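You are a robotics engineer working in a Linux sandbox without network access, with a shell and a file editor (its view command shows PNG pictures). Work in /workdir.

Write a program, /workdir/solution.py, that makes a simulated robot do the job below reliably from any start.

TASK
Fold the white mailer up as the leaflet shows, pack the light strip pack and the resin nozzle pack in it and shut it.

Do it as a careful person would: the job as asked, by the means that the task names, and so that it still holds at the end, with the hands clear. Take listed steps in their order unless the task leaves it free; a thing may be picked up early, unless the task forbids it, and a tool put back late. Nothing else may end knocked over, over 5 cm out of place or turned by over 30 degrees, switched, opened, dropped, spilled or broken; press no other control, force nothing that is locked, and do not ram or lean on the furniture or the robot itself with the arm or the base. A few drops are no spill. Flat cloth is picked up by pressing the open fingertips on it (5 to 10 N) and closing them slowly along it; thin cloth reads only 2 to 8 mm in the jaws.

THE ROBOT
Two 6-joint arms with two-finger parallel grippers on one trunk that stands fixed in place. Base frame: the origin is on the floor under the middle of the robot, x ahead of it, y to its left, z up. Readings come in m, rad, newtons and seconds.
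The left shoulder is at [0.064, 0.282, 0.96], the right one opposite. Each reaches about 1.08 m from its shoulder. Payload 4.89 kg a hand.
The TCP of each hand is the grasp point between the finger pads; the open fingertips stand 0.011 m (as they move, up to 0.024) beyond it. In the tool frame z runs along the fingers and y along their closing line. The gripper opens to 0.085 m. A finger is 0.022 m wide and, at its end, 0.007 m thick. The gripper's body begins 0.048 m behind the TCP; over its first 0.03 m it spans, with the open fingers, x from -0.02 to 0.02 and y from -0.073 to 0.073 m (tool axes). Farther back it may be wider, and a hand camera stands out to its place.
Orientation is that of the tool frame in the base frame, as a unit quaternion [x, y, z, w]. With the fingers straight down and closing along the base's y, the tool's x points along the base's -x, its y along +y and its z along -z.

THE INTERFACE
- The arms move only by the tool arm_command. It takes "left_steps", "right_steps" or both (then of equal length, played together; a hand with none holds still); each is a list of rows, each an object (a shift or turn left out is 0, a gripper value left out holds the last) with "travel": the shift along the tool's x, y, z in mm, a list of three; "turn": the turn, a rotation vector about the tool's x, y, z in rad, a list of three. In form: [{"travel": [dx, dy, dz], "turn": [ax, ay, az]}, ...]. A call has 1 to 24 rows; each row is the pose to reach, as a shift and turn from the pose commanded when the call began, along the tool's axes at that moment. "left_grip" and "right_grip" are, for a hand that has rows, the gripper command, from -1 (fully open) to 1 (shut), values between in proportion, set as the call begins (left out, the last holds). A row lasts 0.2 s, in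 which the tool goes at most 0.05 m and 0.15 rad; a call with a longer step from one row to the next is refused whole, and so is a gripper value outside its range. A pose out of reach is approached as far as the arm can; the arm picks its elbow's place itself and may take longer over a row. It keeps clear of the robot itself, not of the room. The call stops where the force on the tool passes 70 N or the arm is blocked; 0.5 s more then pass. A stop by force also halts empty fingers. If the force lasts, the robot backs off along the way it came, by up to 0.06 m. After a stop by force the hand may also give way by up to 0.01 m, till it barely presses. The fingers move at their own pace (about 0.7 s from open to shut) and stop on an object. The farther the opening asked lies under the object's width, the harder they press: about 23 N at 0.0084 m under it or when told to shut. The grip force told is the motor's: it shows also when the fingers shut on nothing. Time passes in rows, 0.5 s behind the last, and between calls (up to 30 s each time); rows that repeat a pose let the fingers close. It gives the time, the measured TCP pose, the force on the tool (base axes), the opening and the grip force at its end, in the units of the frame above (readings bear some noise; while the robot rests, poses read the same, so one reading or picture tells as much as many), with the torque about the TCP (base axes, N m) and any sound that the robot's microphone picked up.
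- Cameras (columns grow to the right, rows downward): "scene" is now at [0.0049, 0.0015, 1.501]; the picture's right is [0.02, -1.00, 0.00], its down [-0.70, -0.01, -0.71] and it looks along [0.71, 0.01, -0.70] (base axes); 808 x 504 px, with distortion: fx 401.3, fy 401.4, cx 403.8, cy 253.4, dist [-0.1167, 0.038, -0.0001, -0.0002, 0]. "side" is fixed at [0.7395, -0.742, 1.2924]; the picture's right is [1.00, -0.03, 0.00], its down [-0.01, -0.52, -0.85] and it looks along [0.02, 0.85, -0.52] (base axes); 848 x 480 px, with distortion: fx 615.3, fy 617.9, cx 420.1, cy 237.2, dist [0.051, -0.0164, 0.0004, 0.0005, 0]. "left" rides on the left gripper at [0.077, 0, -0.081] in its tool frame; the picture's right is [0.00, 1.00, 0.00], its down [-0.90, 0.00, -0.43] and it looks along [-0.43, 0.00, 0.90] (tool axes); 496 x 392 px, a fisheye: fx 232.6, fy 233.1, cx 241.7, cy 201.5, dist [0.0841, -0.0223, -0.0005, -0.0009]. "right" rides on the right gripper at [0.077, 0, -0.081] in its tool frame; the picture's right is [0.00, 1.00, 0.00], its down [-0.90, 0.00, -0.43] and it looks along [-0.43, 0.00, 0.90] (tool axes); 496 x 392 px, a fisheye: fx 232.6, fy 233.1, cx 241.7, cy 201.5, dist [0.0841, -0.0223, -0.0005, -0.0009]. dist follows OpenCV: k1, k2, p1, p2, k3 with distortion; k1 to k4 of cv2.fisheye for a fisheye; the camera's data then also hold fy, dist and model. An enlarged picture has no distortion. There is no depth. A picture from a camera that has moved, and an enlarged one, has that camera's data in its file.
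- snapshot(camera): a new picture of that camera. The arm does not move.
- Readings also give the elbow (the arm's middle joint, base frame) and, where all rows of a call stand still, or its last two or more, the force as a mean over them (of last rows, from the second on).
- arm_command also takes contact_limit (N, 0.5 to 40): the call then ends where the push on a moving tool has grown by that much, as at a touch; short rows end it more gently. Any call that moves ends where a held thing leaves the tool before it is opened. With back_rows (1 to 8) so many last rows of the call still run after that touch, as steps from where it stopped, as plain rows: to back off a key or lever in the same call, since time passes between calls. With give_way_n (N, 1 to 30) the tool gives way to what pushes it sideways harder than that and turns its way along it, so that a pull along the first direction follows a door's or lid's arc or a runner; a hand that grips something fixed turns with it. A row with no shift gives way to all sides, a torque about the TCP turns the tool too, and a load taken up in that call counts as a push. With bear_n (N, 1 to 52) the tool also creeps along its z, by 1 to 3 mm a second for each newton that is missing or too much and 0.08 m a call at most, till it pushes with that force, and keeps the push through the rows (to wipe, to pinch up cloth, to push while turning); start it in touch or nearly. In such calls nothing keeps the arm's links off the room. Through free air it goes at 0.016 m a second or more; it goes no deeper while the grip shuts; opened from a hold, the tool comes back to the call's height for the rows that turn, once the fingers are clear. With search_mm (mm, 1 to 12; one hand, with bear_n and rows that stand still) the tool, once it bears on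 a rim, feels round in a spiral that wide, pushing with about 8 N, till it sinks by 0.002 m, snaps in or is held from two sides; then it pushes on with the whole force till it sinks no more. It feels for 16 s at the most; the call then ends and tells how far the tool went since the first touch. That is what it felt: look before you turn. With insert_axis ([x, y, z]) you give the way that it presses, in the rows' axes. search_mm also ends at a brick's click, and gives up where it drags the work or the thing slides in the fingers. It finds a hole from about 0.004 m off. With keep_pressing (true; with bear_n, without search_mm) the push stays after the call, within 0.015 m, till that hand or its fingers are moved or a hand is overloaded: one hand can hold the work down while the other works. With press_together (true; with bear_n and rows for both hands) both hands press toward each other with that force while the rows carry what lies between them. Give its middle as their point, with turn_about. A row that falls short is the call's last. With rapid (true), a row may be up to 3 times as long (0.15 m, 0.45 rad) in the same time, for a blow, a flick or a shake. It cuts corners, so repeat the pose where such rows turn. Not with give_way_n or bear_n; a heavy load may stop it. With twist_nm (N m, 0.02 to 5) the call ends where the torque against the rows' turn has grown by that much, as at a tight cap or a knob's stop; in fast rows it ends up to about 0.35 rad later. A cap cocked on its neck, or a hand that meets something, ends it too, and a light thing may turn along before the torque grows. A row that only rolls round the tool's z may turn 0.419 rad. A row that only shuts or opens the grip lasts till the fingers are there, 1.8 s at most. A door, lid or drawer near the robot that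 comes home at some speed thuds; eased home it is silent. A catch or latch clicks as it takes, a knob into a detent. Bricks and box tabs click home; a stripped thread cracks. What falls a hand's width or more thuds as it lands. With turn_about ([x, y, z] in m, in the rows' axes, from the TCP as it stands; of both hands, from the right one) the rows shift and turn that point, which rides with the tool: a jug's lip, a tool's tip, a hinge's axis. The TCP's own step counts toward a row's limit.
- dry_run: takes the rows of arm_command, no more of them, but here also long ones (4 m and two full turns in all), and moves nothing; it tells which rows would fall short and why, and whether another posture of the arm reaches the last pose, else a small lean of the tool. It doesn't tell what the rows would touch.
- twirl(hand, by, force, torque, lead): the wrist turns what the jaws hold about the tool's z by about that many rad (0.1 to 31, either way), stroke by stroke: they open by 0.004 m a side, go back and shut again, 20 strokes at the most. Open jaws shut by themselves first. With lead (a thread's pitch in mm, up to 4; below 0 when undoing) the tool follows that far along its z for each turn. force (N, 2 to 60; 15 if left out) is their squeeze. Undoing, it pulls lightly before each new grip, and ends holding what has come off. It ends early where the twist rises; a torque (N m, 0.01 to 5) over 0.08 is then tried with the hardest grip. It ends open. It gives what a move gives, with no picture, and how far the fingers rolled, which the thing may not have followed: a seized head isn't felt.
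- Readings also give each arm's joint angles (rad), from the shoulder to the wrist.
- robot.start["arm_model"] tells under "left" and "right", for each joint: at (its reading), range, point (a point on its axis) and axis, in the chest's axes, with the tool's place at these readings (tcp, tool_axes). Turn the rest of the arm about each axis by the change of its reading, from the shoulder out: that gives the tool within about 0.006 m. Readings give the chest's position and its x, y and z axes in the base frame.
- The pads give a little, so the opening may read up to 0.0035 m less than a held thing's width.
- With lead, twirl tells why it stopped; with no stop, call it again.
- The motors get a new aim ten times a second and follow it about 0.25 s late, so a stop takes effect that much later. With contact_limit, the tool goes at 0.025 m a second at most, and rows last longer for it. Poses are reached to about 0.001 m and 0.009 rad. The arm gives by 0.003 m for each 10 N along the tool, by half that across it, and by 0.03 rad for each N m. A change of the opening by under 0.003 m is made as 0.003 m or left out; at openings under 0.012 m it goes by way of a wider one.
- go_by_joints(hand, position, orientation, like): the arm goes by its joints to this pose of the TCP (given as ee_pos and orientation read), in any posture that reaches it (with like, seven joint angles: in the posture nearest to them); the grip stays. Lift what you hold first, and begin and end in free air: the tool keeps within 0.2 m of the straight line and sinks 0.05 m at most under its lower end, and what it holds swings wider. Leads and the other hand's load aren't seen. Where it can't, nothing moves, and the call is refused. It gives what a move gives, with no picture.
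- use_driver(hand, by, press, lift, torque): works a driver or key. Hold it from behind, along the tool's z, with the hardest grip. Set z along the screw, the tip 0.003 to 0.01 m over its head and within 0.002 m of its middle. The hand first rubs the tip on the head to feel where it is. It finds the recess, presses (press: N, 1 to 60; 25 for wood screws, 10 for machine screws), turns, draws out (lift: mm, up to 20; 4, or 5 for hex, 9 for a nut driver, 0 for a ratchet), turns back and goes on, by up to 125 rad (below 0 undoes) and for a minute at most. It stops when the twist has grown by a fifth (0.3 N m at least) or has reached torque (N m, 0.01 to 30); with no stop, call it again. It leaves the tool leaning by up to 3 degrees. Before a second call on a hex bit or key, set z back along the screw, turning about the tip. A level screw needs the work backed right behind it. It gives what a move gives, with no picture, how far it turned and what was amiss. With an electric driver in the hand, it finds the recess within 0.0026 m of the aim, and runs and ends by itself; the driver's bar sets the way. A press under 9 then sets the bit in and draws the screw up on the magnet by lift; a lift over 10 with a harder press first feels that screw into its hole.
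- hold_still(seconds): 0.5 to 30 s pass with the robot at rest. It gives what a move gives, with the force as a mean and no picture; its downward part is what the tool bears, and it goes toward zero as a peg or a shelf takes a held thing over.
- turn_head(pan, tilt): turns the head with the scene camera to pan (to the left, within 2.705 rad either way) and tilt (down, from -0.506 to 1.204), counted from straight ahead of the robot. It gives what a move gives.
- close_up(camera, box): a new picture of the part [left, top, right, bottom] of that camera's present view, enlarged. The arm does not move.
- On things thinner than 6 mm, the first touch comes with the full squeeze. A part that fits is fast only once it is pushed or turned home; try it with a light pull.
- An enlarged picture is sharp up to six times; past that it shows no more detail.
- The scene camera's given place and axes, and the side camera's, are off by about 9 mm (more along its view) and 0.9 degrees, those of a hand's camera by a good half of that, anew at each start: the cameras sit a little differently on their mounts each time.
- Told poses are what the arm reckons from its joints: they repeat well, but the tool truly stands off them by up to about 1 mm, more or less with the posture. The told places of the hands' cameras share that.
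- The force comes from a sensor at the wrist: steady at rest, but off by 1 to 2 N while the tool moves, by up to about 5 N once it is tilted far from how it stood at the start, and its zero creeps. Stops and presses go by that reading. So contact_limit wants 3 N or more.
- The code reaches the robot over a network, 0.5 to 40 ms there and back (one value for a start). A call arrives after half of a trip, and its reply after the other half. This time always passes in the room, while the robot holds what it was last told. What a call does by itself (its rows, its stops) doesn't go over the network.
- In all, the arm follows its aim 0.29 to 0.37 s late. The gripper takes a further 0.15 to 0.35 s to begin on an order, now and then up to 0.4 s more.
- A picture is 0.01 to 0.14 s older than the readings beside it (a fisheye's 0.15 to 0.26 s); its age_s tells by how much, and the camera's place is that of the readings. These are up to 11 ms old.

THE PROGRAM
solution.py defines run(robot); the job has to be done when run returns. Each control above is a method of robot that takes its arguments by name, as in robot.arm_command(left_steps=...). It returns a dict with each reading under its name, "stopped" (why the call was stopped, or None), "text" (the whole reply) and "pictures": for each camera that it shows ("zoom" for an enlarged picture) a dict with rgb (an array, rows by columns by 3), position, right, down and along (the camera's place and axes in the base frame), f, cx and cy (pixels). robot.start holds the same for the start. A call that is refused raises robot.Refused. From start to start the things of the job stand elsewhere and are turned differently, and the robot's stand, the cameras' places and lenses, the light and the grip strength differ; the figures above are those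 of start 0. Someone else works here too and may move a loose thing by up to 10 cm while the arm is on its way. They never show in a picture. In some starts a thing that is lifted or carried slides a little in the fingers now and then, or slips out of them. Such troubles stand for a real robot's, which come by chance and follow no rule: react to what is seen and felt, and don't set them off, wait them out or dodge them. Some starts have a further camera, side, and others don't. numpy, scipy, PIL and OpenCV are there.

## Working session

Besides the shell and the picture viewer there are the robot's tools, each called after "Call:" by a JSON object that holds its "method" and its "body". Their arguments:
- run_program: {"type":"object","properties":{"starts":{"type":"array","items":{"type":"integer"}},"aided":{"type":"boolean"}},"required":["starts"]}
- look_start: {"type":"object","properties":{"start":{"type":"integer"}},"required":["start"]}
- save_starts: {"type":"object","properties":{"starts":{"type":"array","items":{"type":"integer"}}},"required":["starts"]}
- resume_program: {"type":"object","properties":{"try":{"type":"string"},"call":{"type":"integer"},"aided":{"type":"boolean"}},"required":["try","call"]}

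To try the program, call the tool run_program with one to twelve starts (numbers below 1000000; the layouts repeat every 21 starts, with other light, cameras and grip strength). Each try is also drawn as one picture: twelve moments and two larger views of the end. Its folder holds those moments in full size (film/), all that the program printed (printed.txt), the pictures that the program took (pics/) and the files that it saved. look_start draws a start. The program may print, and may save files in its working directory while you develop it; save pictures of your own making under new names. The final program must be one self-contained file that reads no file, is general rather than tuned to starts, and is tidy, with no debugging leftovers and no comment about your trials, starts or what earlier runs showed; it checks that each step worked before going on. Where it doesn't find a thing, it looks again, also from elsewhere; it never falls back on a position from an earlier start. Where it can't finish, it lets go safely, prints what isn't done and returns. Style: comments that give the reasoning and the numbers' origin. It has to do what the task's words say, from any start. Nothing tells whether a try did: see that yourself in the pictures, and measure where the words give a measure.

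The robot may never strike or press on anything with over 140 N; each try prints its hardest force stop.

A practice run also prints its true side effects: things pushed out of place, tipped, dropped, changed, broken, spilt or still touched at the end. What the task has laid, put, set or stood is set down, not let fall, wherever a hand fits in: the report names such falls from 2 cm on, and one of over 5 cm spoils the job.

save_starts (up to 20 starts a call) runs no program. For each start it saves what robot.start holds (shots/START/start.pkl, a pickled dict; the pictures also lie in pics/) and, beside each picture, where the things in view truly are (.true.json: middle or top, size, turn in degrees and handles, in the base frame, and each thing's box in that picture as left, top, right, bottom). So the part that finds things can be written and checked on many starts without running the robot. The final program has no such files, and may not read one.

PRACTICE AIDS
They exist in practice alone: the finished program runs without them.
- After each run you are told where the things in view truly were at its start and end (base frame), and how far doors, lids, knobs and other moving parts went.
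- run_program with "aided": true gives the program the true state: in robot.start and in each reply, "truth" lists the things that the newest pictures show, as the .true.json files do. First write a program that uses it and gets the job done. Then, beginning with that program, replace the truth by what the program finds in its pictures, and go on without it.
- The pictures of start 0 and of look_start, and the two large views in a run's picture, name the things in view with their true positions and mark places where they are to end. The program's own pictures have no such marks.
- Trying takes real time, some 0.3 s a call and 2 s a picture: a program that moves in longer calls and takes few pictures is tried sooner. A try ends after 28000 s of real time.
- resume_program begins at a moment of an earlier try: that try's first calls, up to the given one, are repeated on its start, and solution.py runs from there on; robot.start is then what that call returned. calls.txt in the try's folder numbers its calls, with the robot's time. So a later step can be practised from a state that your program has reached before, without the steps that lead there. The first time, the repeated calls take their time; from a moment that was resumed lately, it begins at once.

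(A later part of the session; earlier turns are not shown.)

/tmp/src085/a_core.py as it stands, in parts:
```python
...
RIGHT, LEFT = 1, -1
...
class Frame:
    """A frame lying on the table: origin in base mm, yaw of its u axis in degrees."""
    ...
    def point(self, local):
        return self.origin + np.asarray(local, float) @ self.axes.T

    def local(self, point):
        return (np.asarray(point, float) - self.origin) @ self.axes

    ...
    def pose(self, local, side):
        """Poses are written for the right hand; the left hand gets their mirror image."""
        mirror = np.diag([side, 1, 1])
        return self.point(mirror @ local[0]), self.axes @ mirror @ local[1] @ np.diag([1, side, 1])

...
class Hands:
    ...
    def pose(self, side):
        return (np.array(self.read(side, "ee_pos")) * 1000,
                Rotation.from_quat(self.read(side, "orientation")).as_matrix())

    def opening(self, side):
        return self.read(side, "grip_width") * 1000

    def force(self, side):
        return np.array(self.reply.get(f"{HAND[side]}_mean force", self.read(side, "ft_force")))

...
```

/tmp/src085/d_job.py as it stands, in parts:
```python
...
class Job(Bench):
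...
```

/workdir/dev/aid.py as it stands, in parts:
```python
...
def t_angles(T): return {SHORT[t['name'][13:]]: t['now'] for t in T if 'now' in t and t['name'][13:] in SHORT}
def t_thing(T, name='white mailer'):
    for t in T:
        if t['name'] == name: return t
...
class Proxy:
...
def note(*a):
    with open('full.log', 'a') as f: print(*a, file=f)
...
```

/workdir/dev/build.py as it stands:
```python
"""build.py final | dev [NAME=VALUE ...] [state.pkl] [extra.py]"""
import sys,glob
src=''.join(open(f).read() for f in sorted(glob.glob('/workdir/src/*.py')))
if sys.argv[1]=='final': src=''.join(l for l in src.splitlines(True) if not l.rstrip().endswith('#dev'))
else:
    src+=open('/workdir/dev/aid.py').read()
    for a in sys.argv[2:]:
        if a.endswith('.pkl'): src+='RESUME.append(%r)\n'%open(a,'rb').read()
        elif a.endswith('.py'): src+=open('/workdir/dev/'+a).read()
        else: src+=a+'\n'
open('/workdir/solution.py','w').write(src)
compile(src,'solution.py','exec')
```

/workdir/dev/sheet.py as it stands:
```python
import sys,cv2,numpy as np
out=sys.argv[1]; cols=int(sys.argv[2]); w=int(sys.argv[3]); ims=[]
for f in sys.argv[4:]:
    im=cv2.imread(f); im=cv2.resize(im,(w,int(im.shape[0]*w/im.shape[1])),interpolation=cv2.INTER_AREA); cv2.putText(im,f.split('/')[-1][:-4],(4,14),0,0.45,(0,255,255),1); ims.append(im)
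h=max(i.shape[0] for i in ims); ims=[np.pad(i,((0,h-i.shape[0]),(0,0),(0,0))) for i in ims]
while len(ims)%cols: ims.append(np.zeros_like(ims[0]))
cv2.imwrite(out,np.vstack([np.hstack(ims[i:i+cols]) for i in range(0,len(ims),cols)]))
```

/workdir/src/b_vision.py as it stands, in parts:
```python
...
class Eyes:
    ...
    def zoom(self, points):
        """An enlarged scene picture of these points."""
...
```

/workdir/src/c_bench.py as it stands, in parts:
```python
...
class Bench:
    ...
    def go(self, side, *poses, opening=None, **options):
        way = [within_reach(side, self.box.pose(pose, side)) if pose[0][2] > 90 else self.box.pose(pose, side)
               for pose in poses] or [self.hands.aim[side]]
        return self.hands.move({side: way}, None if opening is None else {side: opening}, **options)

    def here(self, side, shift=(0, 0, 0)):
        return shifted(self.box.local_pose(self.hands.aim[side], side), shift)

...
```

Call:
{"method": "run_program", "body": {"starts": [9,30,51,72], "aided": true}}

```text
start 9: the program ran to its end; ended at 108 s after 53 calls; force stops 0; side effects: none; picture: runs/086_start9/film.png
truly, at the start (base frame, m): white mailer middle [0.765, 0.146, 0.733], turned -25.0 degrees; light strip pack middle [0.693, -0.212, 0.738], turned -21.0 degrees; white mailer inside top [0.767, 0.149, 0.735], turned -25.0 degrees; resin nozzle pack middle [0.712, -0.092, 0.738], turned -15.0 degrees; white mailer left wall top middle [0.629, 0.21, 0.733], turned to -0.2 degrees (shut 90.0, open 0.0); white mailer left inner wall middle [0.599, 0.223, 0.733], turned to -0.1 degrees (shut 90.0, open 0.0); white mailer left outer wall middle [0.658, 0.196, 0.733], turned to -1.1 degrees (shut 90.0,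 open 0.0); white mailer left back ear middle [0.702, 0.266, 0.735], turned to 0.0 degrees (shut 90.0, open 0.0); white mailer left front ear middle [0.632, 0.118, 0.733], turned to -0.0 degrees (shut 90.0, open 0.0); white mailer left lid wing middle [0.746, 0.338, 0.738], turned to 0.1 degrees (shut 90.0, open 0.0); white mailer back wall middle [0.801, 0.222, 0.734], turned to 1.1 degrees (shut 90.0, open 0.0); white mailer front wall middle [0.73, 0.071, 0.732], turned to 0.3 degrees (shut 90.0, open 0.0); white mailer lid middle [0.835, 0.296, 0.738], turned to 0.8 degrees (shut 90.0, open 0.0); white mailer tuck flap middle [0.868, 0.366, 0.741], turned to 0.1 degrees (shut 90.0, open 0.0); white mailer right back ear middle [0.898, 0.174, 0.734], turned to -0.0 degrees (shut 90.0, open 0.0); white mailer right outer wall middle [0.872, 0.096, 0.732], turned to 0.6 degrees (shut 90.0, open 0.0)
truly, at the end (base frame, m): white mailer middle [0.766, 0.147, 0.732], turned -25.0 degrees; light strip pack middle [0.693, -0.212, 0.738], turned -21.0 degrees; white mailer inside top [0.768, 0.15, 0.734], turned -25.0 degrees; resin nozzle pack middle [0.712, -0.092, 0.738], turned -15.0 degrees; water bottle middle [0.36, -0.7, 0.976], turned 180.0 degrees; water bottle cap middle [0.36, -0.7, 1.051], turned 180.0 degrees; rinsing glass middle [0.36, -0.84, 0.938], turned 180.0 degrees; blue polish bottle middle [0.67, 0.725, 0.767], turned -90.0 degrees; white paint jar middle [0.48, -0.71, 0.69], turned -105.0 degrees; paint drawer middle [0.32, -0.757, 0.698], slid to 0.0 (shut 0.0, open 0.33); duster middle [0.806, 0.44, 0.75], its own corners [[0.772, 0.56, 0.733], [0.877, 0.492, 0.733], [0.772, 0.378, 0.737], [0.828, 0.437, 0.746]], 25% lying open; white mailer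 left lid wing middle [0.746, 0.339, 0.736], turned to 0.0 degrees (shut 90.0, open 0.0); white mailer left inner wall middle [0.6, 0.223, 0.732], turned to -0.1 degrees (shut 90.0, open 0.0); white mailer left back ear middle [0.702, 0.267, 0.733], turned to 0.7 degrees (shut 90.0, open 0.0); white mailer left wall top middle [0.629, 0.21, 0.732], turned to -0.2 degrees (shut 90.0, open 0.0)
truly, parts that move: white mailer left wall top turns from 90 (shut) to 0 (open) degrees: -0.2 at the start, -0.2 to -0.2 on the way, -0.2 at the end; white mailer left inner wall turns from 90 (shut) to 0 (open) degrees: -0.1 at the start, -0.1 to -0.1 on the way, -0.1 at the end; white mailer left outer wall turns from 90 (shut) to 0 (open) degrees: -1.1 at the start, -1.1 to 0.1 on the way, -0.1 at the end; white mailer left back ear turns from 90 (shut) to 0 (open) degrees: 0 at the start, 0 to 0.7 on the way, 0.7 at the end; white mailer left front ear turns from 90 (shut) to 0 (open) degrees: -0 at the start, -0 to -0 on the way, 0 at the end; white mailer left lid wing turns from 90 (shut) to 0 (open) degrees: 0.1 at the start, -3.9 to 0.1 on the way, 0 at the end; white mailer back wall turns from 90 (shut) to 0 (open) degrees: 1.1 at the start, 0 to 1.2 on the way, 0.6 at the end; white mailer front wall turns from 90 (shut) to 0 (open) degrees: 0.3 at the start, 0.3 to 0.3 on the way, 0.3 at the end

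start 30: the program ran to its end; ended at 116 s after 63 calls; force stops 0; side effects: none; picture: runs/086_start30/film.png
truly, at the start (base frame, m): white mailer middle [0.765, 0.146, 0.733], turned -25.0 degrees; light strip pack middle [0.693, -0.212, 0.738], turned -21.0 degrees; white mailer inside top [0.767, 0.149, 0.735], turned -25.0 degrees; resin nozzle pack middle [0.712, -0.092, 0.738], turned -15.0 degrees; white mailer left inner wall middle [0.599, 0.223, 0.733], turned to -0.1 degrees (shut 90.0, open 0.0); white mailer left wall top middle [0.629, 0.21, 0.733], turned to -0.2 degrees (shut 90.0, open 0.0); white mailer left back ear middle [0.702, 0.266, 0.735], turned to 0.0 degrees (shut 90.0, open 0.0); white mailer left outer wall middle [0.658, 0.196, 0.733], turned to -1.1 degrees (shut 90.0, open 0.0); white mailer left lid wing middle [0.746, 0.338, 0.738], turned to 0.1 degrees (shut 90.0, open 0.0); white mailer left front ear middle [0.632, 0.118, 0.733], turned to -0.0 degrees (shut 90.0, open 0.0); white mailer back wall middle [0.801, 0.222, 0.734], turned to 1.1 degrees (shut 90.0, open 0.0); white mailer lid middle [0.835, 0.296, 0.738], turned to 0.8 degrees (shut 90.0, open 0.0); duster middle [0.822, 0.461, 0.75], its own corners [[0.791, 0.572, 0.733], [0.885, 0.507, 0.733], [0.776, 0.365, 0.733], [0.843, 0.452, 0.753]], 26% lying open; white mailer front wall middle [0.73, 0.071, 0.732], turned to 0.3 degrees (shut 90.0, open 0.0); white mailer tuck flap middle [0.868, 0.366, 0.741], turned to 0.1 degrees (shut 90.0, open 0.0)
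truly, at the end (base frame, m): white mailer middle [0.768, 0.145, 0.733], turned -24.0 degrees; light strip pack middle [0.693, -0.212, 0.738], turned -21.0 degrees; white mailer inside top [0.77, 0.149, 0.735], turned -24.0 degrees; resin nozzle pack middle [0.712, -0.092, 0.738], turned -15.0 degrees; water bottle middle [0.36, -0.7, 0.976], turned 180.0 degrees; rinsing glass middle [0.36, -0.84, 0.938], turned 180.0 degrees; blue polish bottle middle [0.67, 0.725, 0.767], turned -90.0 degrees; white paint jar middle [0.48, -0.71, 0.69], turned -105.0 degrees; duster middle [0.806, 0.452, 0.75], its own corners [[0.81, 0.576, 0.733], [0.88, 0.499, 0.733], [0.763, 0.371, 0.738], [0.804, 0.473, 0.767]], 26% lying open; paint drawer middle [0.32, -0.757, 0.698], slid to 0.0 (shut 0.0, open 0.33); white mailer left lid wing middle [0.747, 0.337, 0.739], turned to -0.0 degrees (shut 90.0, open 0.0); white mailer left inner wall middle [0.601, 0.221, 0.732], turned to -0.1 degrees (shut 90.0, open 0.0); white mailer left back ear middle [0.703, 0.265, 0.735], turned to 1.4 degrees (shut 90.0, open 0.0); white mailer left wall top middle [0.631, 0.208, 0.733], turned to -0.2 degrees (shut 90.0, open 0.0)
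truly, parts that move: white mailer left inner wall turns from 90 (shut) to 0 (open) degrees: -0.1 at the start, -0.1 to -0.1 on the way, -0.1 at the end; white mailer left wall top turns from 90 (shut) to 0 (open) degrees: -0.2 at the start, -0.2 to -0.2 on the way, -0.2 at the end; white mailer left back ear turns from 90 (shut) to 0 (open) degrees: 0 at the start, 0 to 1.5 on the way, 1.4 at the end; white mailer left outer wall turns from 90 (shut) to 0 (open) degrees: -1.1 at the start, -1.1 to -0.4 on the way, -0.4 at the end; white mailer left lid wing turns from 90 (shut) to 0 (open) degrees: 0.1 at the start, 0 to 2.2 on the way, -0 at the end; white mailer left front ear turns from 90 (shut) to 0 (open) degrees: -0 at the start, -0 to -0 on the way, -0 at the end; white mailer back wall turns from 90 (shut) to 0 (open) degrees: 1.1 at the start, -0.1 to 1.1 on the way, 0.7 at the end; white mailer lid turns from 90 (shut) to 0 (open) degrees: 0.8 at the start, 0.8 to 4.3 on the way, 2.5 at the end

start 51: the program ran to its end; ended at 121 s after 63 calls; force stops 0; side effects: none; picture: runs/086_start51/film.png
truly, at the start (base frame, m): white mailer middle [0.765, 0.146, 0.733], turned -25.0 degrees; light strip pack middle [0.693, -0.212, 0.738], turned -21.0 degrees; white mailer inside top [0.767, 0.149, 0.735], turned -25.0 degrees; resin nozzle pack middle [0.712, -0.092, 0.738], turned -15.0 degrees; white mailer left inner wall middle [0.599, 0.223, 0.733], turned to -0.1 degrees (shut 90.0, open 0.0); white mailer left wall top middle [0.629, 0.21, 0.733], turned to -0.2 degrees (shut 90.0, open 0.0); white mailer left outer wall middle [0.658, 0.196, 0.733], turned to -1.1 degrees (shut 90.0, open 0.0); white mailer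 left back ear middle [0.702, 0.266, 0.735], turned to 0.0 degrees (shut 90.0, open 0.0); white mailer left front ear middle [0.632, 0.118, 0.733], turned to -0.0 degrees (shut 90.0, open 0.0); white mailer left lid wing middle [0.746, 0.338, 0.738], turned to 0.1 degrees (shut 90.0, open 0.0); white mailer back wall middle [0.801, 0.222, 0.734], turned to 1.1 degrees (shut 90.0, open 0.0); white mailer front wall middle [0.73, 0.071, 0.732], turned to 0.3 degrees (shut 90.0, open 0.0); white mailer lid middle [0.835, 0.296, 0.738], turned to 0.8 degrees (shut 90.0, open 0.0); white mailer tuck flap middle [0.868, 0.366, 0.741], turned to 0.1 degrees (shut 90.0, open 0.0); duster middle [0.822, 0.461, 0.75], its own corners [[0.791, 0.572, 0.733], [0.885, 0.507, 0.733], [0.776, 0.365, 0.733], [0.843, 0.452, 0.753]], 26% lying open; white mailer right back ear middle [0.898, 0.174, 0.734], turned to -0.0 degrees (shut 90.0, open 0.0)
truly, at the end (base frame, m): white mailer middle [0.765, 0.145, 0.732], turned -26.0 degrees; light strip pack middle [0.693, -0.212, 0.738], turned -21.0 degrees; white mailer inside top [0.767, 0.149, 0.733], turned -26.0 degrees; resin nozzle pack middle [0.712, -0.092, 0.738], turned -15.0 degrees; water bottle middle [0.36, -0.7, 0.976], turned 180.0 degrees; rinsing glass middle [0.36, -0.84, 0.938], turned 180.0 degrees; blue polish bottle middle [0.67, 0.725, 0.767], turned -90.0 degrees; white paint jar middle [0.48, -0.71, 0.69], turned -105.0 degrees; paint drawer middle [0.32, -0.757, 0.698], slid to 0.0 (shut 0.0, open 0.33); duster middle [0.804, 0.446, 0.749], its own corners [[0.807, 0.575, 0.733], [0.869, 0.481, 0.733], [0.783, 0.364, 0.733], [0.822, 0.452, 0.762]], 24% lying open; white mailer left lid wing middle [0.748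, 0.337, 0.738], turned to 1.3 degrees (shut 90.0, open 0.0); white mailer left inner wall middle [0.6, 0.224, 0.733], turned to 0.2 degrees (shut 90.0, open 0.0); white mailer left back ear middle [0.702, 0.266, 0.733], turned to 1.3 degrees (shut 90.0, open 0.0); white mailer left wall top middle [0.629, 0.21, 0.733], turned to 0.3 degrees (shut 90.0, open 0.0)
truly, parts that move: white mailer left inner wall turns from 90 (shut) to 0 (open) degrees: -0.1 at the start, -0.1 to 0.2 on the way, 0.2 at the end; white mailer left wall top turns from 90 (shut) to 0 (open) degrees: -0.2 at the start, -0.2 to 0.4 on the way, 0.3 at the end; white mailer left outer wall turns from 90 (shut) to 0 (open) degrees: -1.1 at the start, -1.1 to 2.6 on the way, 0.6 at the end; white mailer left back ear turns from 90 (shut) to 0 (open) degrees: 0 at the start, 0 to 7.3 on the way, 1.3 at the end; white mailer left front ear turns from 90 (shut) to 0 (open) degrees: -0 at the start, -0 to 2.4 on the way, 1.2 at the end; white mailer left lid wing turns from 90 (shut) to 0 (open) degrees: 0.1 at the start, -2.3 to 1.3 on the way, 1.3 at the end; white mailer back wall turns from 90 (shut) to 0 (open) degrees: 1.1 at the start, 1.1 to 1.6 on the way, 1.6 at the end; white mailer front wall turns from 90 (shut) to 0 (open) degrees: 0.3 at the start, 0.3 to 0.3 on the way, 0.3 at the end

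start 72: the program ran to its end; ended at 121 s after 63 calls; force stops 0; side effects: none; picture: runs/086_start72/film.png
truly, at the start (base frame, m): white mailer middle [0.765, 0.146, 0.733], turned -25.0 degrees; light strip pack middle [0.693, -0.212, 0.738], turned -21.0 degrees; white mailer inside top [0.767, 0.149, 0.735], turned -25.0 degrees; resin nozzle pack middle [0.712, -0.092, 0.738], turned -15.0 degrees; white mailer left back ear middle [0.702, 0.266, 0.735], turned to 0.0 degrees (shut 90.0, open 0.0); white mailer left inner wall middle [0.599, 0.223, 0.733], turned to -0.1 degrees (shut 90.0, open 0.0); white mailer left wall top middle [0.629, 0.21, 0.733], turned to -0.2 degrees (shut 90.0, open 0.0); white mailer left lid wing middle [0.746, 0.338, 0.738], turned to 0.1 degrees (shut 90.0, open 0.0); white mailer left outer wall middle [0.658, 0.196, 0.733], turned to -1.1 degrees (shut 90.0, open 0.0); white mailer left front ear middle [0.632, 0.118, 0.733], turned to -0.0 degrees (shut 90.0, open 0.0); white mailer back wall middle [0.801, 0.222, 0.734], turned to 1.1 degrees (shut 90.0, open 0.0); white mailer lid middle [0.835, 0.296, 0.738], turned to 0.8 degrees (shut 90.0, open 0.0); duster middle [0.822, 0.461, 0.75], its own corners [[0.791, 0.572, 0.733], [0.885, 0.507, 0.733], [0.776, 0.365, 0.733], [0.843, 0.452, 0.753]], 26% lying open; white mailer tuck flap middle [0.868, 0.366, 0.741], turned to 0.1 degrees (shut 90.0, open 0.0); white mailer front wall middle [0.73, 0.071, 0.732], turned to 0.3 degrees (shut 90.0, open 0.0)
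truly, at the end (base frame, m): white mailer middle [0.783, 0.16, 0.733], turned -20.0 degrees; light strip pack middle [0.693, -0.212, 0.738], turned -21.0 degrees; white mailer inside top [0.785, 0.164, 0.734], turned -20.0 degrees; resin nozzle pack middle [0.712, -0.092, 0.738], turned -15.0 degrees; water bottle middle [0.36, -0.7, 0.976], turned 180.0 degrees; water bottle cap middle [0.36, -0.7, 1.051], turned 180.0 degrees; rinsing glass middle [0.36, -0.84, 0.938], turned 180.0 degrees; white paint jar middle [0.48, -0.71, 0.69], turned -105.0 degrees; blue polish bottle middle [0.67, 0.725, 0.767], turned -90.0 degrees; paint drawer middle [0.32, -0.757, 0.698], slid to 0.0 (shut 0.0, open 0.33); duster middle [0.805, 0.454, 0.751], its own corners [[0.816, 0.578, 0.733], [0.876, 0.487, 0.733], [0.767, 0.382, 0.737], [0.815, 0.464, 0.763]], 23% lying open; white mailer left lid wing middle [0.749, 0.35, 0.739], turned to 0.8 degrees (shut 90.0, open 0.0); white mailer left inner wall middle [0.612, 0.224, 0.732], turned to -0.1 degrees (shut 90.0, open 0.0); white mailer left back ear middle [0.71, 0.275, 0.735], turned to 1.4 degrees (shut 90.0, open 0.0); white mailer left wall top middle [0.642, 0.212, 0.733], turned to -0.2 degrees (shut 90.0, open 0.0)
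truly, parts that move: white mailer left back ear turns from 90 (shut) to 0 (open) degrees: 0 at the start, 0 to 1.6 on the way, 1.4 at the end; white mailer left inner wall turns from 90 (shut) to 0 (open) degrees: -0.1 at the start, -0.1 to -0.1 on the way, -0.1 at the end; white mailer left wall top turns from 90 (shut) to 0 (open) degrees: -0.2 at the start, -0.2 to -0.2 on the way, -0.2 at the end; white mailer left lid wing turns from 90 (shut) to 0 (open) degrees: 0.1 at the start, -0.7 to 2.2 on the way, 0.8 at the end; white mailer left outer wall turns from 90 (shut) to 0 (open) degrees: -1.1 at the start, -1.1 to -0.3 on the way, -0.3 at the end; white mailer left front ear turns from 90 (shut) to 0 (open) degrees: -0 at the start, -0 to -0 on the way, -0 at the end; white mailer back wall turns from 90 (shut) to 0 (open) degrees: 1.1 at the start, -0.1 to 1.1 on the way, 0.5 at the end; white mailer lid turns from 90 (shut) to 0 (open) degrees: 0.8 at the start, 0.8 to 4.2 on the way, 2.6 at the end
```

```bash
cd /workdir && for n in 9 30 51 72; do echo "## $n"; grep -v -e look -e calibrated runs/086_start$n/full.log | cut -c1-220; done; ls runs/086_start9/pics | grep png | tr '\n' ' '
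```

```text
## 9
start 0 #18 [-413.  245.  258.] F [[-0.3, -0.0, 0.4], [0.0, 0.9, 0.3]] w85.3 [-81. 310.  17.] [-83. 203.   0.] ([-1.0, -0.0, 0.0], -25.0) 0.1 None
  felt 740.0 w53
held #28 [-86. 247. 137.] F [[-0.5, -0.8, 0.9], [-4.7, -9.4, 30.5]] w70.5 [-81. 310.  16.] [-82. 204.   0.] ([-1.0, -0.0, 0.0], -25.0) -3.2 2.3
touch #31 [-85. 241.  26.] F [[-0.8, -0.7, 3.5], [-5.6, -11.5, 44.1]] w70.5 [-81. 309.  14.] [-82. 205.   0.] ([-1.0, -0.0, 0.0], -25.0) -3.8 2.6
lifted #38 [-85. 234.  44.] F [[2.0, 0.2, -0.6], [-5.8, -11.8, 43.7]] w7.5 [-85. 300.  19.] [-84. 208.   0.] ([-1.0, -0.0, 0.0], -25.0) -2.1 1.3
pull #43 [-85. 219. 157.] F [[-0.2, -0.5, -3.1], [-5.7, -10.7, 43.7]] w3.1 [-89. 279.  59.] [-93. 204.   0.] ([-0.0, 0.0, 0.0], -25.0) -2.2 1.3
end #53 [-413.  245.  257.] F [[-0.3, 0.1, 0.1], [-0.7, 1.1, 0.5]] w50.4 [-87. 284.  17.] [-92. 213.   4.] ([-1.0, 1.0, -1.0], -25.0) 0.0 None
## 30
start 1 #18 [-413.  245.  261.] F [[0.5, 0.3, 0.2], [-0.0, 0.1, -0.7]] w85.1 [-81. 309.  21.] [-82. 203.   4.] ([-1.0, -1.0, 4.0], -25.0) 0.1 None
  felt 740.3 w45
held #24 [-86. 247. 138.] F [[0.1, 0.3, 0.2], [-7.7, -8.2, 30.6]] w70.4 [-81. 309.  20.] [-81. 203.   4.] ([-1.0, -1.0, 4.0], -25.0) 2.0 2.6
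touch #27 [-85. 241.  29.] F [[-0.4, 0.1, 2.7], [-9.4, -9.4, 44.0]] w70.7 [-80. 308.  19.] [-81. 203.   4.] ([-1.0, -1.0, 4.0], -25.0) 1.4 2.6
lifted #34 [-85. 234.  45.] F [[0.1, 1.5, -0.4], [-8.4, -10.5, 45.4]] w3.6 [-86. 299.  22.] [-93. 199.   7.] ([-0.0, -0.0, 3.0], -25.0) 1.4 3.4
pull #38 [-114.  219.   38.] F [[3.8, 0.9, 3.4], [-8.9, -8.5, 45.4]] w4.9 [-98. 289.  19.] [-97. 199.   8.] ([1.0, -0.0, 3.0], -25.0) 2.2 3.4
pull #41 [-116.  219.   39.] F [[4.7, 0.1, 5.1], [-8.1, -7.4, 45.7]] w4.9 [-99. 289.  19.] [-99. 202.   5.] ([1.0, -0.0, 3.0], -25.0) 1.9 3.7
pull #44 [-122.  219.   39.] F [[5.5, 1.5, 2.7], [-9.0, -7.6, 45.7]] w3.6 [-101.  289.   19.] [-99. 201.   4.] ([2.0, 0.0, 3.0], -24.0) 1.4 3.8
pull #47 [-123.  219.   39.] F [[6.5, 1.1, 2.4], [-10.8, -7.7, 45.5]] w3.6 [-102.  288.   20.] [-99. 201.   4.] ([2.0, 0.0, 3.0], -24.0) 1.0 3.9
pull #50 [-125.  219.   42.] F [[5.9, 1.7, 0.6], [-9.6, -8.3, 45.5]] w3.6 [-102.  288.   20.] [-101.  200.    5.] ([3.0, 1.0, 3.0], -24.0) 0.8 3.8
pull #53 [-126.  220.   42.] F [[7.6, 1.4, 1.3], [-9.1, -7.1, 45.4]] w3.6 [-102.  288.   20.] [-101.  200.    5.] ([3.0, 1.0, 3.0], -24.0) 0.8 3.7
end #63 [-413.  245.  259.] F [[0.4, 0.3, -0.3], [0.8, 0.5, -0.3]] w50.4 [-91. 294.  21.] [-97. 203.   9.] ([2.0, -1.0, 4.0], -24.0) -0.0 None
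## 51
start 2 #18 [-416.  245.  259.] F [[-0.2, -0.4, 0.5], [-0.4, 0.2, 0.4]] w85.1 [-82. 309.  19.] [-83. 203.   2.] ([-1.0, -0.0, 2.0], -25.0) 0.1 None
  felt 741.5 w25
held #24 [-86. 247. 138.] F [[0.8, 0.0, -0.1], [-2.6, -9.6, 34.8]] w70.5 [-82. 309.  17.] [-83. 203.   2.] ([-1.0, -0.0, 2.0], -25.0) -0.8 1.1
touch #27 [-84. 242.  28.] F [[0.5, -0.1, 3.3], [-4.1, -13.0, 50.7]] w70.9 [-82. 309.  16.] [-82. 205.   2.] ([-1.0, -0.0, 2.0], -25.0) -1.0 1.4
lifted #34 [-84. 235.  45.] F [[2.0, 0.8, -0.9], [-3.6, -12.4, 50.8]] w4.0 [-87. 299.  20.] [-83. 205.   1.] ([-1.0, -0.0, 1.0], -25.0) -1.7 1.5
pull #38 [-84. 224.  80.] F [[4.3, 0.9, -2.8], [-4.0, -12.1, 50.8]] w4.4 [-88. 289.  34.] [-78. 205.   2.] ([-0.0, 0.0, 3.0], -25.0) -0.4 1.6
pull #41 [-84. 227. 103.] F [[2.3, -0.6, -3.2], [-3.9, -11.6, 50.6]] w4.0 [-90. 287.  42.] [-78. 205.   2.] ([-0.0, 0.0, 3.0], -25.0) -0.8 1.6
pull #44 [-84. 227. 105.] F [[2.5, -0.6, -4.4], [-4.3, -11.5, 51.3]] w4.0 [-90. 286.  43.] [-78. 205.   1.] ([-1.0, 1.0, 3.0], -25.0) -1.2 2.1
pull #47 [-84. 227. 107.] F [[3.4, -0.9, -5.4], [-4.4, -11.6, 51.4]] w4.0 [-90. 286.  44.] [-78. 205.   1.] ([-1.0, 1.0, 4.0], -25.0) -0.5 2.3
pull #50 [-84. 227. 108.] F [[3.6, -0.7, -5.4], [-4.3, -11.1, 51.6]] w4.0 [-90. 286.  45.] [-78. 205.   1.] ([0.0, 1.0, 4.0], -25.0) -0.5 2.5
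pull #53 [-83. 227. 109.] F [[3.5, -0.8, -6.1], [-4.0, -10.8, 51.5]] w4.0 [-90. 286.  46.] [-78. 205.   1.] ([0.0, 1.0, 5.0], -25.0) 0.4 2.6
end #63 [-416.  247.  258.] F [[-0.1, -0.3, 0.1], [0.3, 0.3, 0.7]] w50.0 [-92. 288.  18.] [-77. 205.   2.] ([-1.0, -1.0, 1.0], -26.0) 1.3 None
## 72
start 3 #18 [-407.  236.  258.] F [[-0.1, -0.3, 0.0], [0.6, 0.4, -0.6]] w85.2 [-81. 309.  18.] [-82. 203.   1.] ([-0.0, -1.0, 1.0], -25.0) 0.1 None
  felt 741.2 w43
held #24 [-86. 247. 137.] F [[0.1, -0.6, 0.0], [-6.1, -6.3, 30.7]] w70.5 [-81. 309.  17.] [-81. 203.   1.] ([-0.0, -1.0, 1.0], -25.0) 2.2 2.5
touch #27 [-85. 241.  25.] F [[-0.3, -0.9, 2.7], [-8.3, -8.3, 45.7]] w70.5 [-80. 308.  15.] [-82. 204.   1.] ([-0.0, -1.0, 1.0], -25.0) 1.1 2.9
lifted #34 [-85. 235.  45.] F [[3.0, 0.9, -1.3], [-6.4, -7.3, 46.5]] w4.0 [-86. 299.  21.] [-79. 205.   3.] ([1.0, -0.0, -0.0], -25.0) -0.5 3.7
pull #38 [-112.  223.   51.] F [[5.4, -0.2, -0.0], [-7.5, -5.8, 46.6]] w3.6 [-97. 288.  21.] [-78. 206.   5.] ([2.0, 0.0, -0.0], -25.0) 0.1 3.6
pull #41 [-115.  223.   55.] F [[8.4, 0.0, -0.5], [-7.2, -4.6, 46.4]] w4.0 [-97. 288.  23.] [-78. 206.   4.] ([3.0, 0.0, -0.0], -24.0) 0.5 3.4
pull #44 [-118.  223.   57.] F [[10.5, 0.2, -1.0], [-7.0, -4.2, 46.8]] w4.4 [-100.  288.   24.] [-81. 207.   5.] ([4.0, 1.0, -0.0], -24.0) 0.8 3.9
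pull #47 [-121.  224.   59.] F [[11.4, -0.0, -1.2], [-10.7, -3.8, 46.7]] w4.8 [-101.  288.   24.] [-86. 208.   4.] ([6.0, 3.0, -0.0], -23.0) 2.2 4.2
pull #50 [-123.  224.   62.] F [[11.2, -0.1, -1.9], [-10.3, -1.1, 46.0]] w4.8 [-102.  287.   25.] [-96. 205.   1.] ([8.0, 4.0, -0.0], -22.0) 2.0 3.8
pull #53 [-124.  224.   63.] F [[11.8, -0.2, -2.3], [-11.3, -2.1, 46.2]] w4.8 [-103.  288.   26.] [-95. 205.   4.] ([9.0, 6.0, -0.0], -21.0) 1.9 3.6
end #63 [-406.  236.  257.] F [[-0.2, -0.3, 0.1], [0.5, 0.2, 0.5]] w50.4 [-93. 295.  19.] [-97. 214.   5.] ([10.0, 19.0, 1.0], -20.0) 0.8 None
000_left.png 000_right.png 000_scene.png 000_side.png 001_scene.png 003_scene.png 004_zoom.png 005_zoom.png 009_right.png 014_right.png 018_right.png 021_zoom.png 022_zoom.png 026_left.png 036_zoom.png 040_zoom.png 049_zoom.png 055_zoom.png 069_zoom.png 
```

```bash
cd /workdir && python3 dev/sheet.py /tmp/d9.png 3 600 runs/086_start9/pics/{022_zoom,026_left,055_zoom,069_zoom}.png $(ls runs/086_start30/pics/*zoom.png | tail -1) $(ls runs/086_start72/pics/*zoom.png | tail -1)
```

```text
(no output)
```

View /tmp/d9.png

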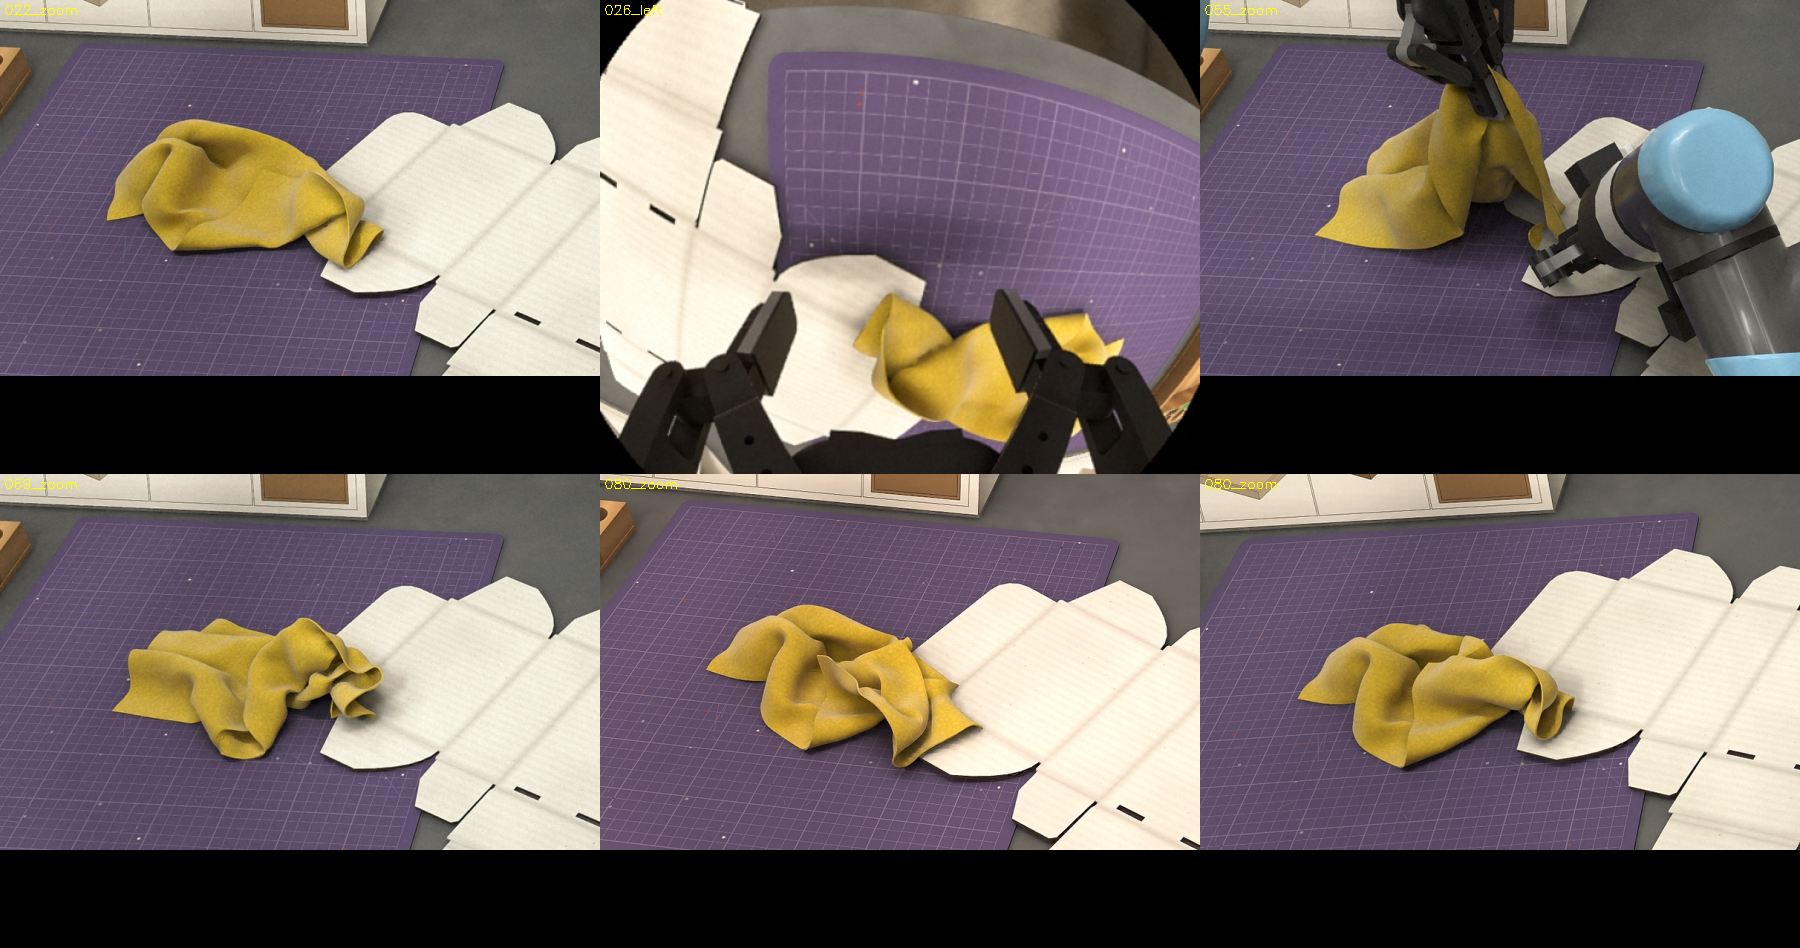

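```bash
cd /workdir && grep calibrated runs/086_start9/full.log; sed -n 38,46p runs/086_start9/calls.txt | cut -c1-150; cat > dev/xe.py <<'E'
def run(robot):
    p = Proxy(robot); job = Job(p); H = job.hands
    job.box = Frame([766.2, 145.9, 733], -24.7)
    def show(tag):
        job.eyes.zoom(job.box.point([(-160, 160, 0), (0, 160, 0), (-160, 330, 0), (0, 330, 80)]))
        d = t_thing(p.T, 'duster'); m = t_thing(p.T)
        c = d and job.box.local(np.array(d['own_corners'][2]) * 1000).round()
        note(tag, '#%d' % p.n, job.box.local(H.pose(LEFT)[0]).round(), 'F', [(job.box.axes.T @ H.force(s)).round(1).tolist() for s in (LEFT, RIGHT)], 'w%.1f' % H.opening(LEFT), d and job.box.local(np.array(d['centre']) * 1000).round(), c, m and (job.box.local(np.array(m['centre']) * 1000).round().tolist(), m['yaw']), t_angles(p.T).get('left wing'), t_angles(p.T).get('lid'))
    show('start')
    for k in range(14):
        job.go(LEFT, job.here(LEFT, (1, 2, 6)), step=3, still=5); show('pull')
        if np.linalg.norm(H.force(LEFT)) > 28: break
E
python3 dev/build.py dev xe.py
```

```text
  calibrated [766.2 145.7 732.7 335.3] [0.49, -0.24, -0.65, 0.79, 3.25, 10.68, -1.07, 0.45, -1.47, -2.94, -23.4, 4.14] ['0.86', '0.87', '0.90', '0.92']  box [-1  0  0] -0 t1 
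38 74.0 s close_up
39 75.5 s arm_command
40 81.0 s arm_command
41 81.8 s arm_command
42 85.4 s hold_still
43 85.4 s close_up
44 88.9 s arm_command
45 92.3 s arm_command
46 94.0 s arm_command
```

Call:
{"method": "resume_program", "body": {"try": "086_start9", "call": 43, "aided": true}}

```text
start 9: the program ran to its end; ended at 119 s after 30 calls; force stops 0; side effects: pk cloth was pushed out of place; mailer lid is still touched; mailer left dust is still touched; pk cloth is still touched; picture: runs/087_start9/film.png
truly, at the start (base frame, m): white mailer middle [0.765, 0.146, 0.733], turned -25.0 degrees; light strip pack middle [0.693, -0.212, 0.738], turned -21.0 degrees; white mailer inside top [0.767, 0.149, 0.735], turned -25.0 degrees; resin nozzle pack middle [0.712, -0.092, 0.738], turned -15.0 degrees; white mailer left wall top middle [0.629, 0.21, 0.733], turned to -0.2 degrees (shut 90.0, open 0.0); white mailer left inner wall middle [0.599, 0.223, 0.733], turned to -0.1 degrees (shut 90.0, open 0.0); white mailer left outer wall middle [0.658, 0.196, 0.733], turned to -1.1 degrees (shut 90.0, open 0.0); white mailer left back ear middle [0.702, 0.266, 0.735], turned to 0.0 degrees (shut 90.0, open 0.0); white mailer left front ear middle [0.632, 0.118, 0.733], turned to -0.0 degrees (shut 90.0, open 0.0); white mailer left lid wing middle [0.746, 0.338, 0.738], turned to 0.1 degrees (shut 90.0, open 0.0); white mailer back wall middle [0.801, 0.222, 0.734], turned to 1.1 degrees (shut 90.0, open 0.0); white mailer front wall middle [0.73, 0.071, 0.732], turned to 0.3 degrees (shut 90.0, open 0.0); white mailer lid middle [0.835, 0.296, 0.738], turned to 0.8 degrees (shut 90.0, open 0.0); white mailer tuck flap middle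 [0.868, 0.366, 0.741], turned to 0.1 degrees (shut 90.0, open 0.0); white mailer right back ear middle [0.898, 0.174, 0.734], turned to -0.0 degrees (shut 90.0, open 0.0); white mailer right outer wall middle [0.872, 0.096, 0.732], turned to 0.6 degrees (shut 90.0, open 0.0)
truly, at the end (base frame, m): white mailer middle [0.768, 0.147, 0.732], turned -24.0 degrees; light strip pack middle [0.693, -0.212, 0.738], turned -21.0 degrees; white mailer inside top [0.769, 0.151, 0.734], turned -24.0 degrees; resin nozzle pack middle [0.712, -0.092, 0.738], turned -15.0 degrees; white mailer left lid wing middle [0.746, 0.338, 0.743], turned to -11.9 degrees (shut 90.0, open 0.0); white mailer left back ear middle [0.702, 0.266, 0.734], turned to 0.7 degrees (shut 90.0, open 0.0); white mailer lid middle [0.835, 0.297, 0.746], turned to 11.7 degrees (shut 90.0, open 0.0); white mailer back wall middle [0.802, 0.223, 0.733], turned to 1.7 degrees (shut 90.0, open 0.0); white mailer tuck flap middle [0.866, 0.366, 0.764], turned to -1.8 degrees (shut 90.0, open 0.0); duster middle [0.797, 0.441, 0.82], its own corners [[0.701, 0.483, 0.734], [0.877, 0.494, 0.733], [0.768, 0.368, 0.749], [0.796, 0.435, 1.0]], 19% lying open; white mailer left outer wall middle [0.66, 0.195, 0.733], turned to -0.1 degrees (shut 90.0, open 0.0); white mailer left wall top middle [0.63, 0.209, 0.734], turned to -0.2 degrees (shut 90.0, open 0.0); white mailer right lid wing middle [0.925, 0.257, 0.746], turned to 0.2 degrees (shut 90.0, open 0.0); white mailer left inner wall middle [0.601, 0.222, 0.734], turned to -0.1 degrees (shut 90.0, open 0.0); white mailer right back ear middle [0.9, 0.178, 0.733], turned to 0.9 degrees (shut 90.0, open 0.0); white mailer left front ear middle [0.635,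 0.116, 0.733], turned to -0.0 degrees (shut 90.0, open 0.0)
truly, parts that move: white mailer left wall top turns from 90 (shut) to 0 (open) degrees: -0.2 at the start, -0.2 to -0.2 on the way, -0.2 at the end; white mailer left inner wall turns from 90 (shut) to 0 (open) degrees: -0.1 at the start, -0.1 to -0.1 on the way, -0.1 at the end; white mailer left outer wall turns from 90 (shut) to 0 (open) degrees: -1.1 at the start, -1.1 to 0.1 on the way, -0.1 at the end; white mailer left back ear turns from 90 (shut) to 0 (open) degrees: 0 at the start, 0 to 0.7 on the way, 0.7 at the end; white mailer left front ear turns from 90 (shut) to 0 (open) degrees: -0 at the start, -0 to -0 on the way, -0 at the end; white mailer left lid wing turns from 90 (shut) to 0 (open) degrees: 0.1 at the start, -11.9 to 0.1 on the way, -11.9 at the end; white mailer back wall turns from 90 (shut) to 0 (open) degrees: 1.1 at the start, 0 to 1.7 on the way, 1.7 at the end; white mailer front wall turns from 90 (shut) to 0 (open) degrees: 0.3 at the start, 0.3 to 0.3 on the way, 0.3 at the end
```

```bash
cd /workdir && cut -c1-220 runs/087_start9/full.log; python3 dev/sheet.py /tmp/d9.png 2 800 $(ls runs/087_start9/pics/*zoom.png | tail -15 | sed -n '6p;9p;12p;15p')
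```

```text
start #2 [-85. 219. 157.] F [[-0.1, -0.7, -3.0], [-5.2, -9.2, 43.4]] w3.1 [-90. 278.  59.] [-93. 204.   0.] ([-0.0, 0.0, 0.0], -25.0) -1.9 1.2
pull #4 [-86. 221. 161.] F [[0.2, -0.6, -8.0], [-5.6, -9.3, 43.6]] w3.6 [-89. 279.  60.] [-93. 204.   0.] ([-0.0, 0.0, -1.0], -25.0) -1.7 0.8
pull #6 [-87. 223. 168.] F [[0.4, -0.5, -5.3], [-5.5, -9.0, 43.5]] w3.1 [-91. 278.  66.] [-93. 204.   0.] ([-0.0, 0.0, -1.0], -25.0) -1.8 1.1
pull #8 [-88. 225. 174.] F [[0.8, -0.2, -5.4], [-5.5, -9.1, 43.7]] w3.1 [-91. 277.  69.] [-93. 204.   0.] ([-0.0, 0.0, 0.0], -25.0) -2.1 1.3
pull #10 [-89. 227. 180.] F [[0.1, -0.6, -5.4], [-5.5, -8.8, 43.4]] w3.1 [-91. 278.  70.] [-93. 204.   0.] ([-0.0, 0.0, -1.0], -25.0) -1.5 0.9
pull #12 [-90. 229. 188.] F [[0.1, -0.9, -1.5], [-5.4, -8.2, 42.9]] w1.6 [-90. 280.  65.] [-93. 204.  -1.] ([-0.0, 0.0, -1.0], -25.0) -1.2 0.5
pull #14 [-91. 231. 192.] F [[-0.0, -0.6, -6.5], [-5.5, -8.4, 43.1]] w1.6 [-88. 281.  66.] [-93. 204.  -1.] ([-0.0, 0.0, -1.0], -25.0) -1.1 0.4
pull #16 [-92. 233. 198.] F [[0.5, -0.9, -6.1], [-5.6, -8.5, 43.6]] w1.6 [-88. 282.  68.] [-92. 205.   0.] ([-0.0, 0.0, -1.0], -25.0) -1.7 0.9
pull #18 [-93. 235. 203.] F [[0.5, -1.2, -11.4], [-5.8, -8.8, 43.9]] w1.6 [-87. 282.  66.] [-92. 205.   0.] ([-0.0, 0.0, 0.0], -25.0) -2.1 1.4
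pull #20 [-94. 237. 207.] F [[1.3, -2.2, -17.1], [-6.0, -8.9, 44.3]] w1.6 [-87. 282.  68.] [-92. 205.   0.] ([-0.0, 0.0, 0.0], -25.0) -2.3 1.5
pull #22 [-94. 239. 211.] F [[1.7, -2.1, -20.0], [-6.3, -9.2, 45.3]] w1.6 [-88. 284.  71.] [-92. 204.   0.] ([-0.0, 0.0, 0.0], -25.0) -3.2 2.5
pull #24 [-95. 240. 216.] F [[2.3, -3.0, -22.1], [-6.9, -10.1, 47.3]] w1.6 [-90. 286.  75.] [-92. 203.   3.] ([0.0, 1.0, 0.0], -25.0) -5.3 4.9
pull #26 [-96. 242. 222.] F [[2.2, -3.7, -23.3], [-7.2, -12.0, 47.5]] w1.6 [-90. 287.  79.] [-92. 203.   7.] ([0.0, 1.0, 0.0], -24.0) -7.3 7.4
pull #28 [-97. 244. 227.] F [[2.4, -4.0, -24.9], [-6.2, -11.9, 47.7]] w1.6 [-93. 285.  83.] [-91. 203.  11.] ([0.0, 1.0, 0.0], -24.0) -9.7 10.2
pull #30 [-98. 245. 233.] F [[2.9, -4.4, -25.8], [-5.9, -13.5, 47.9]] w1.6 [-95. 281.  87.] [-91. 203.  16.] ([1.0, 2.0, -1.0], -24.0) -11.9 11.7
```

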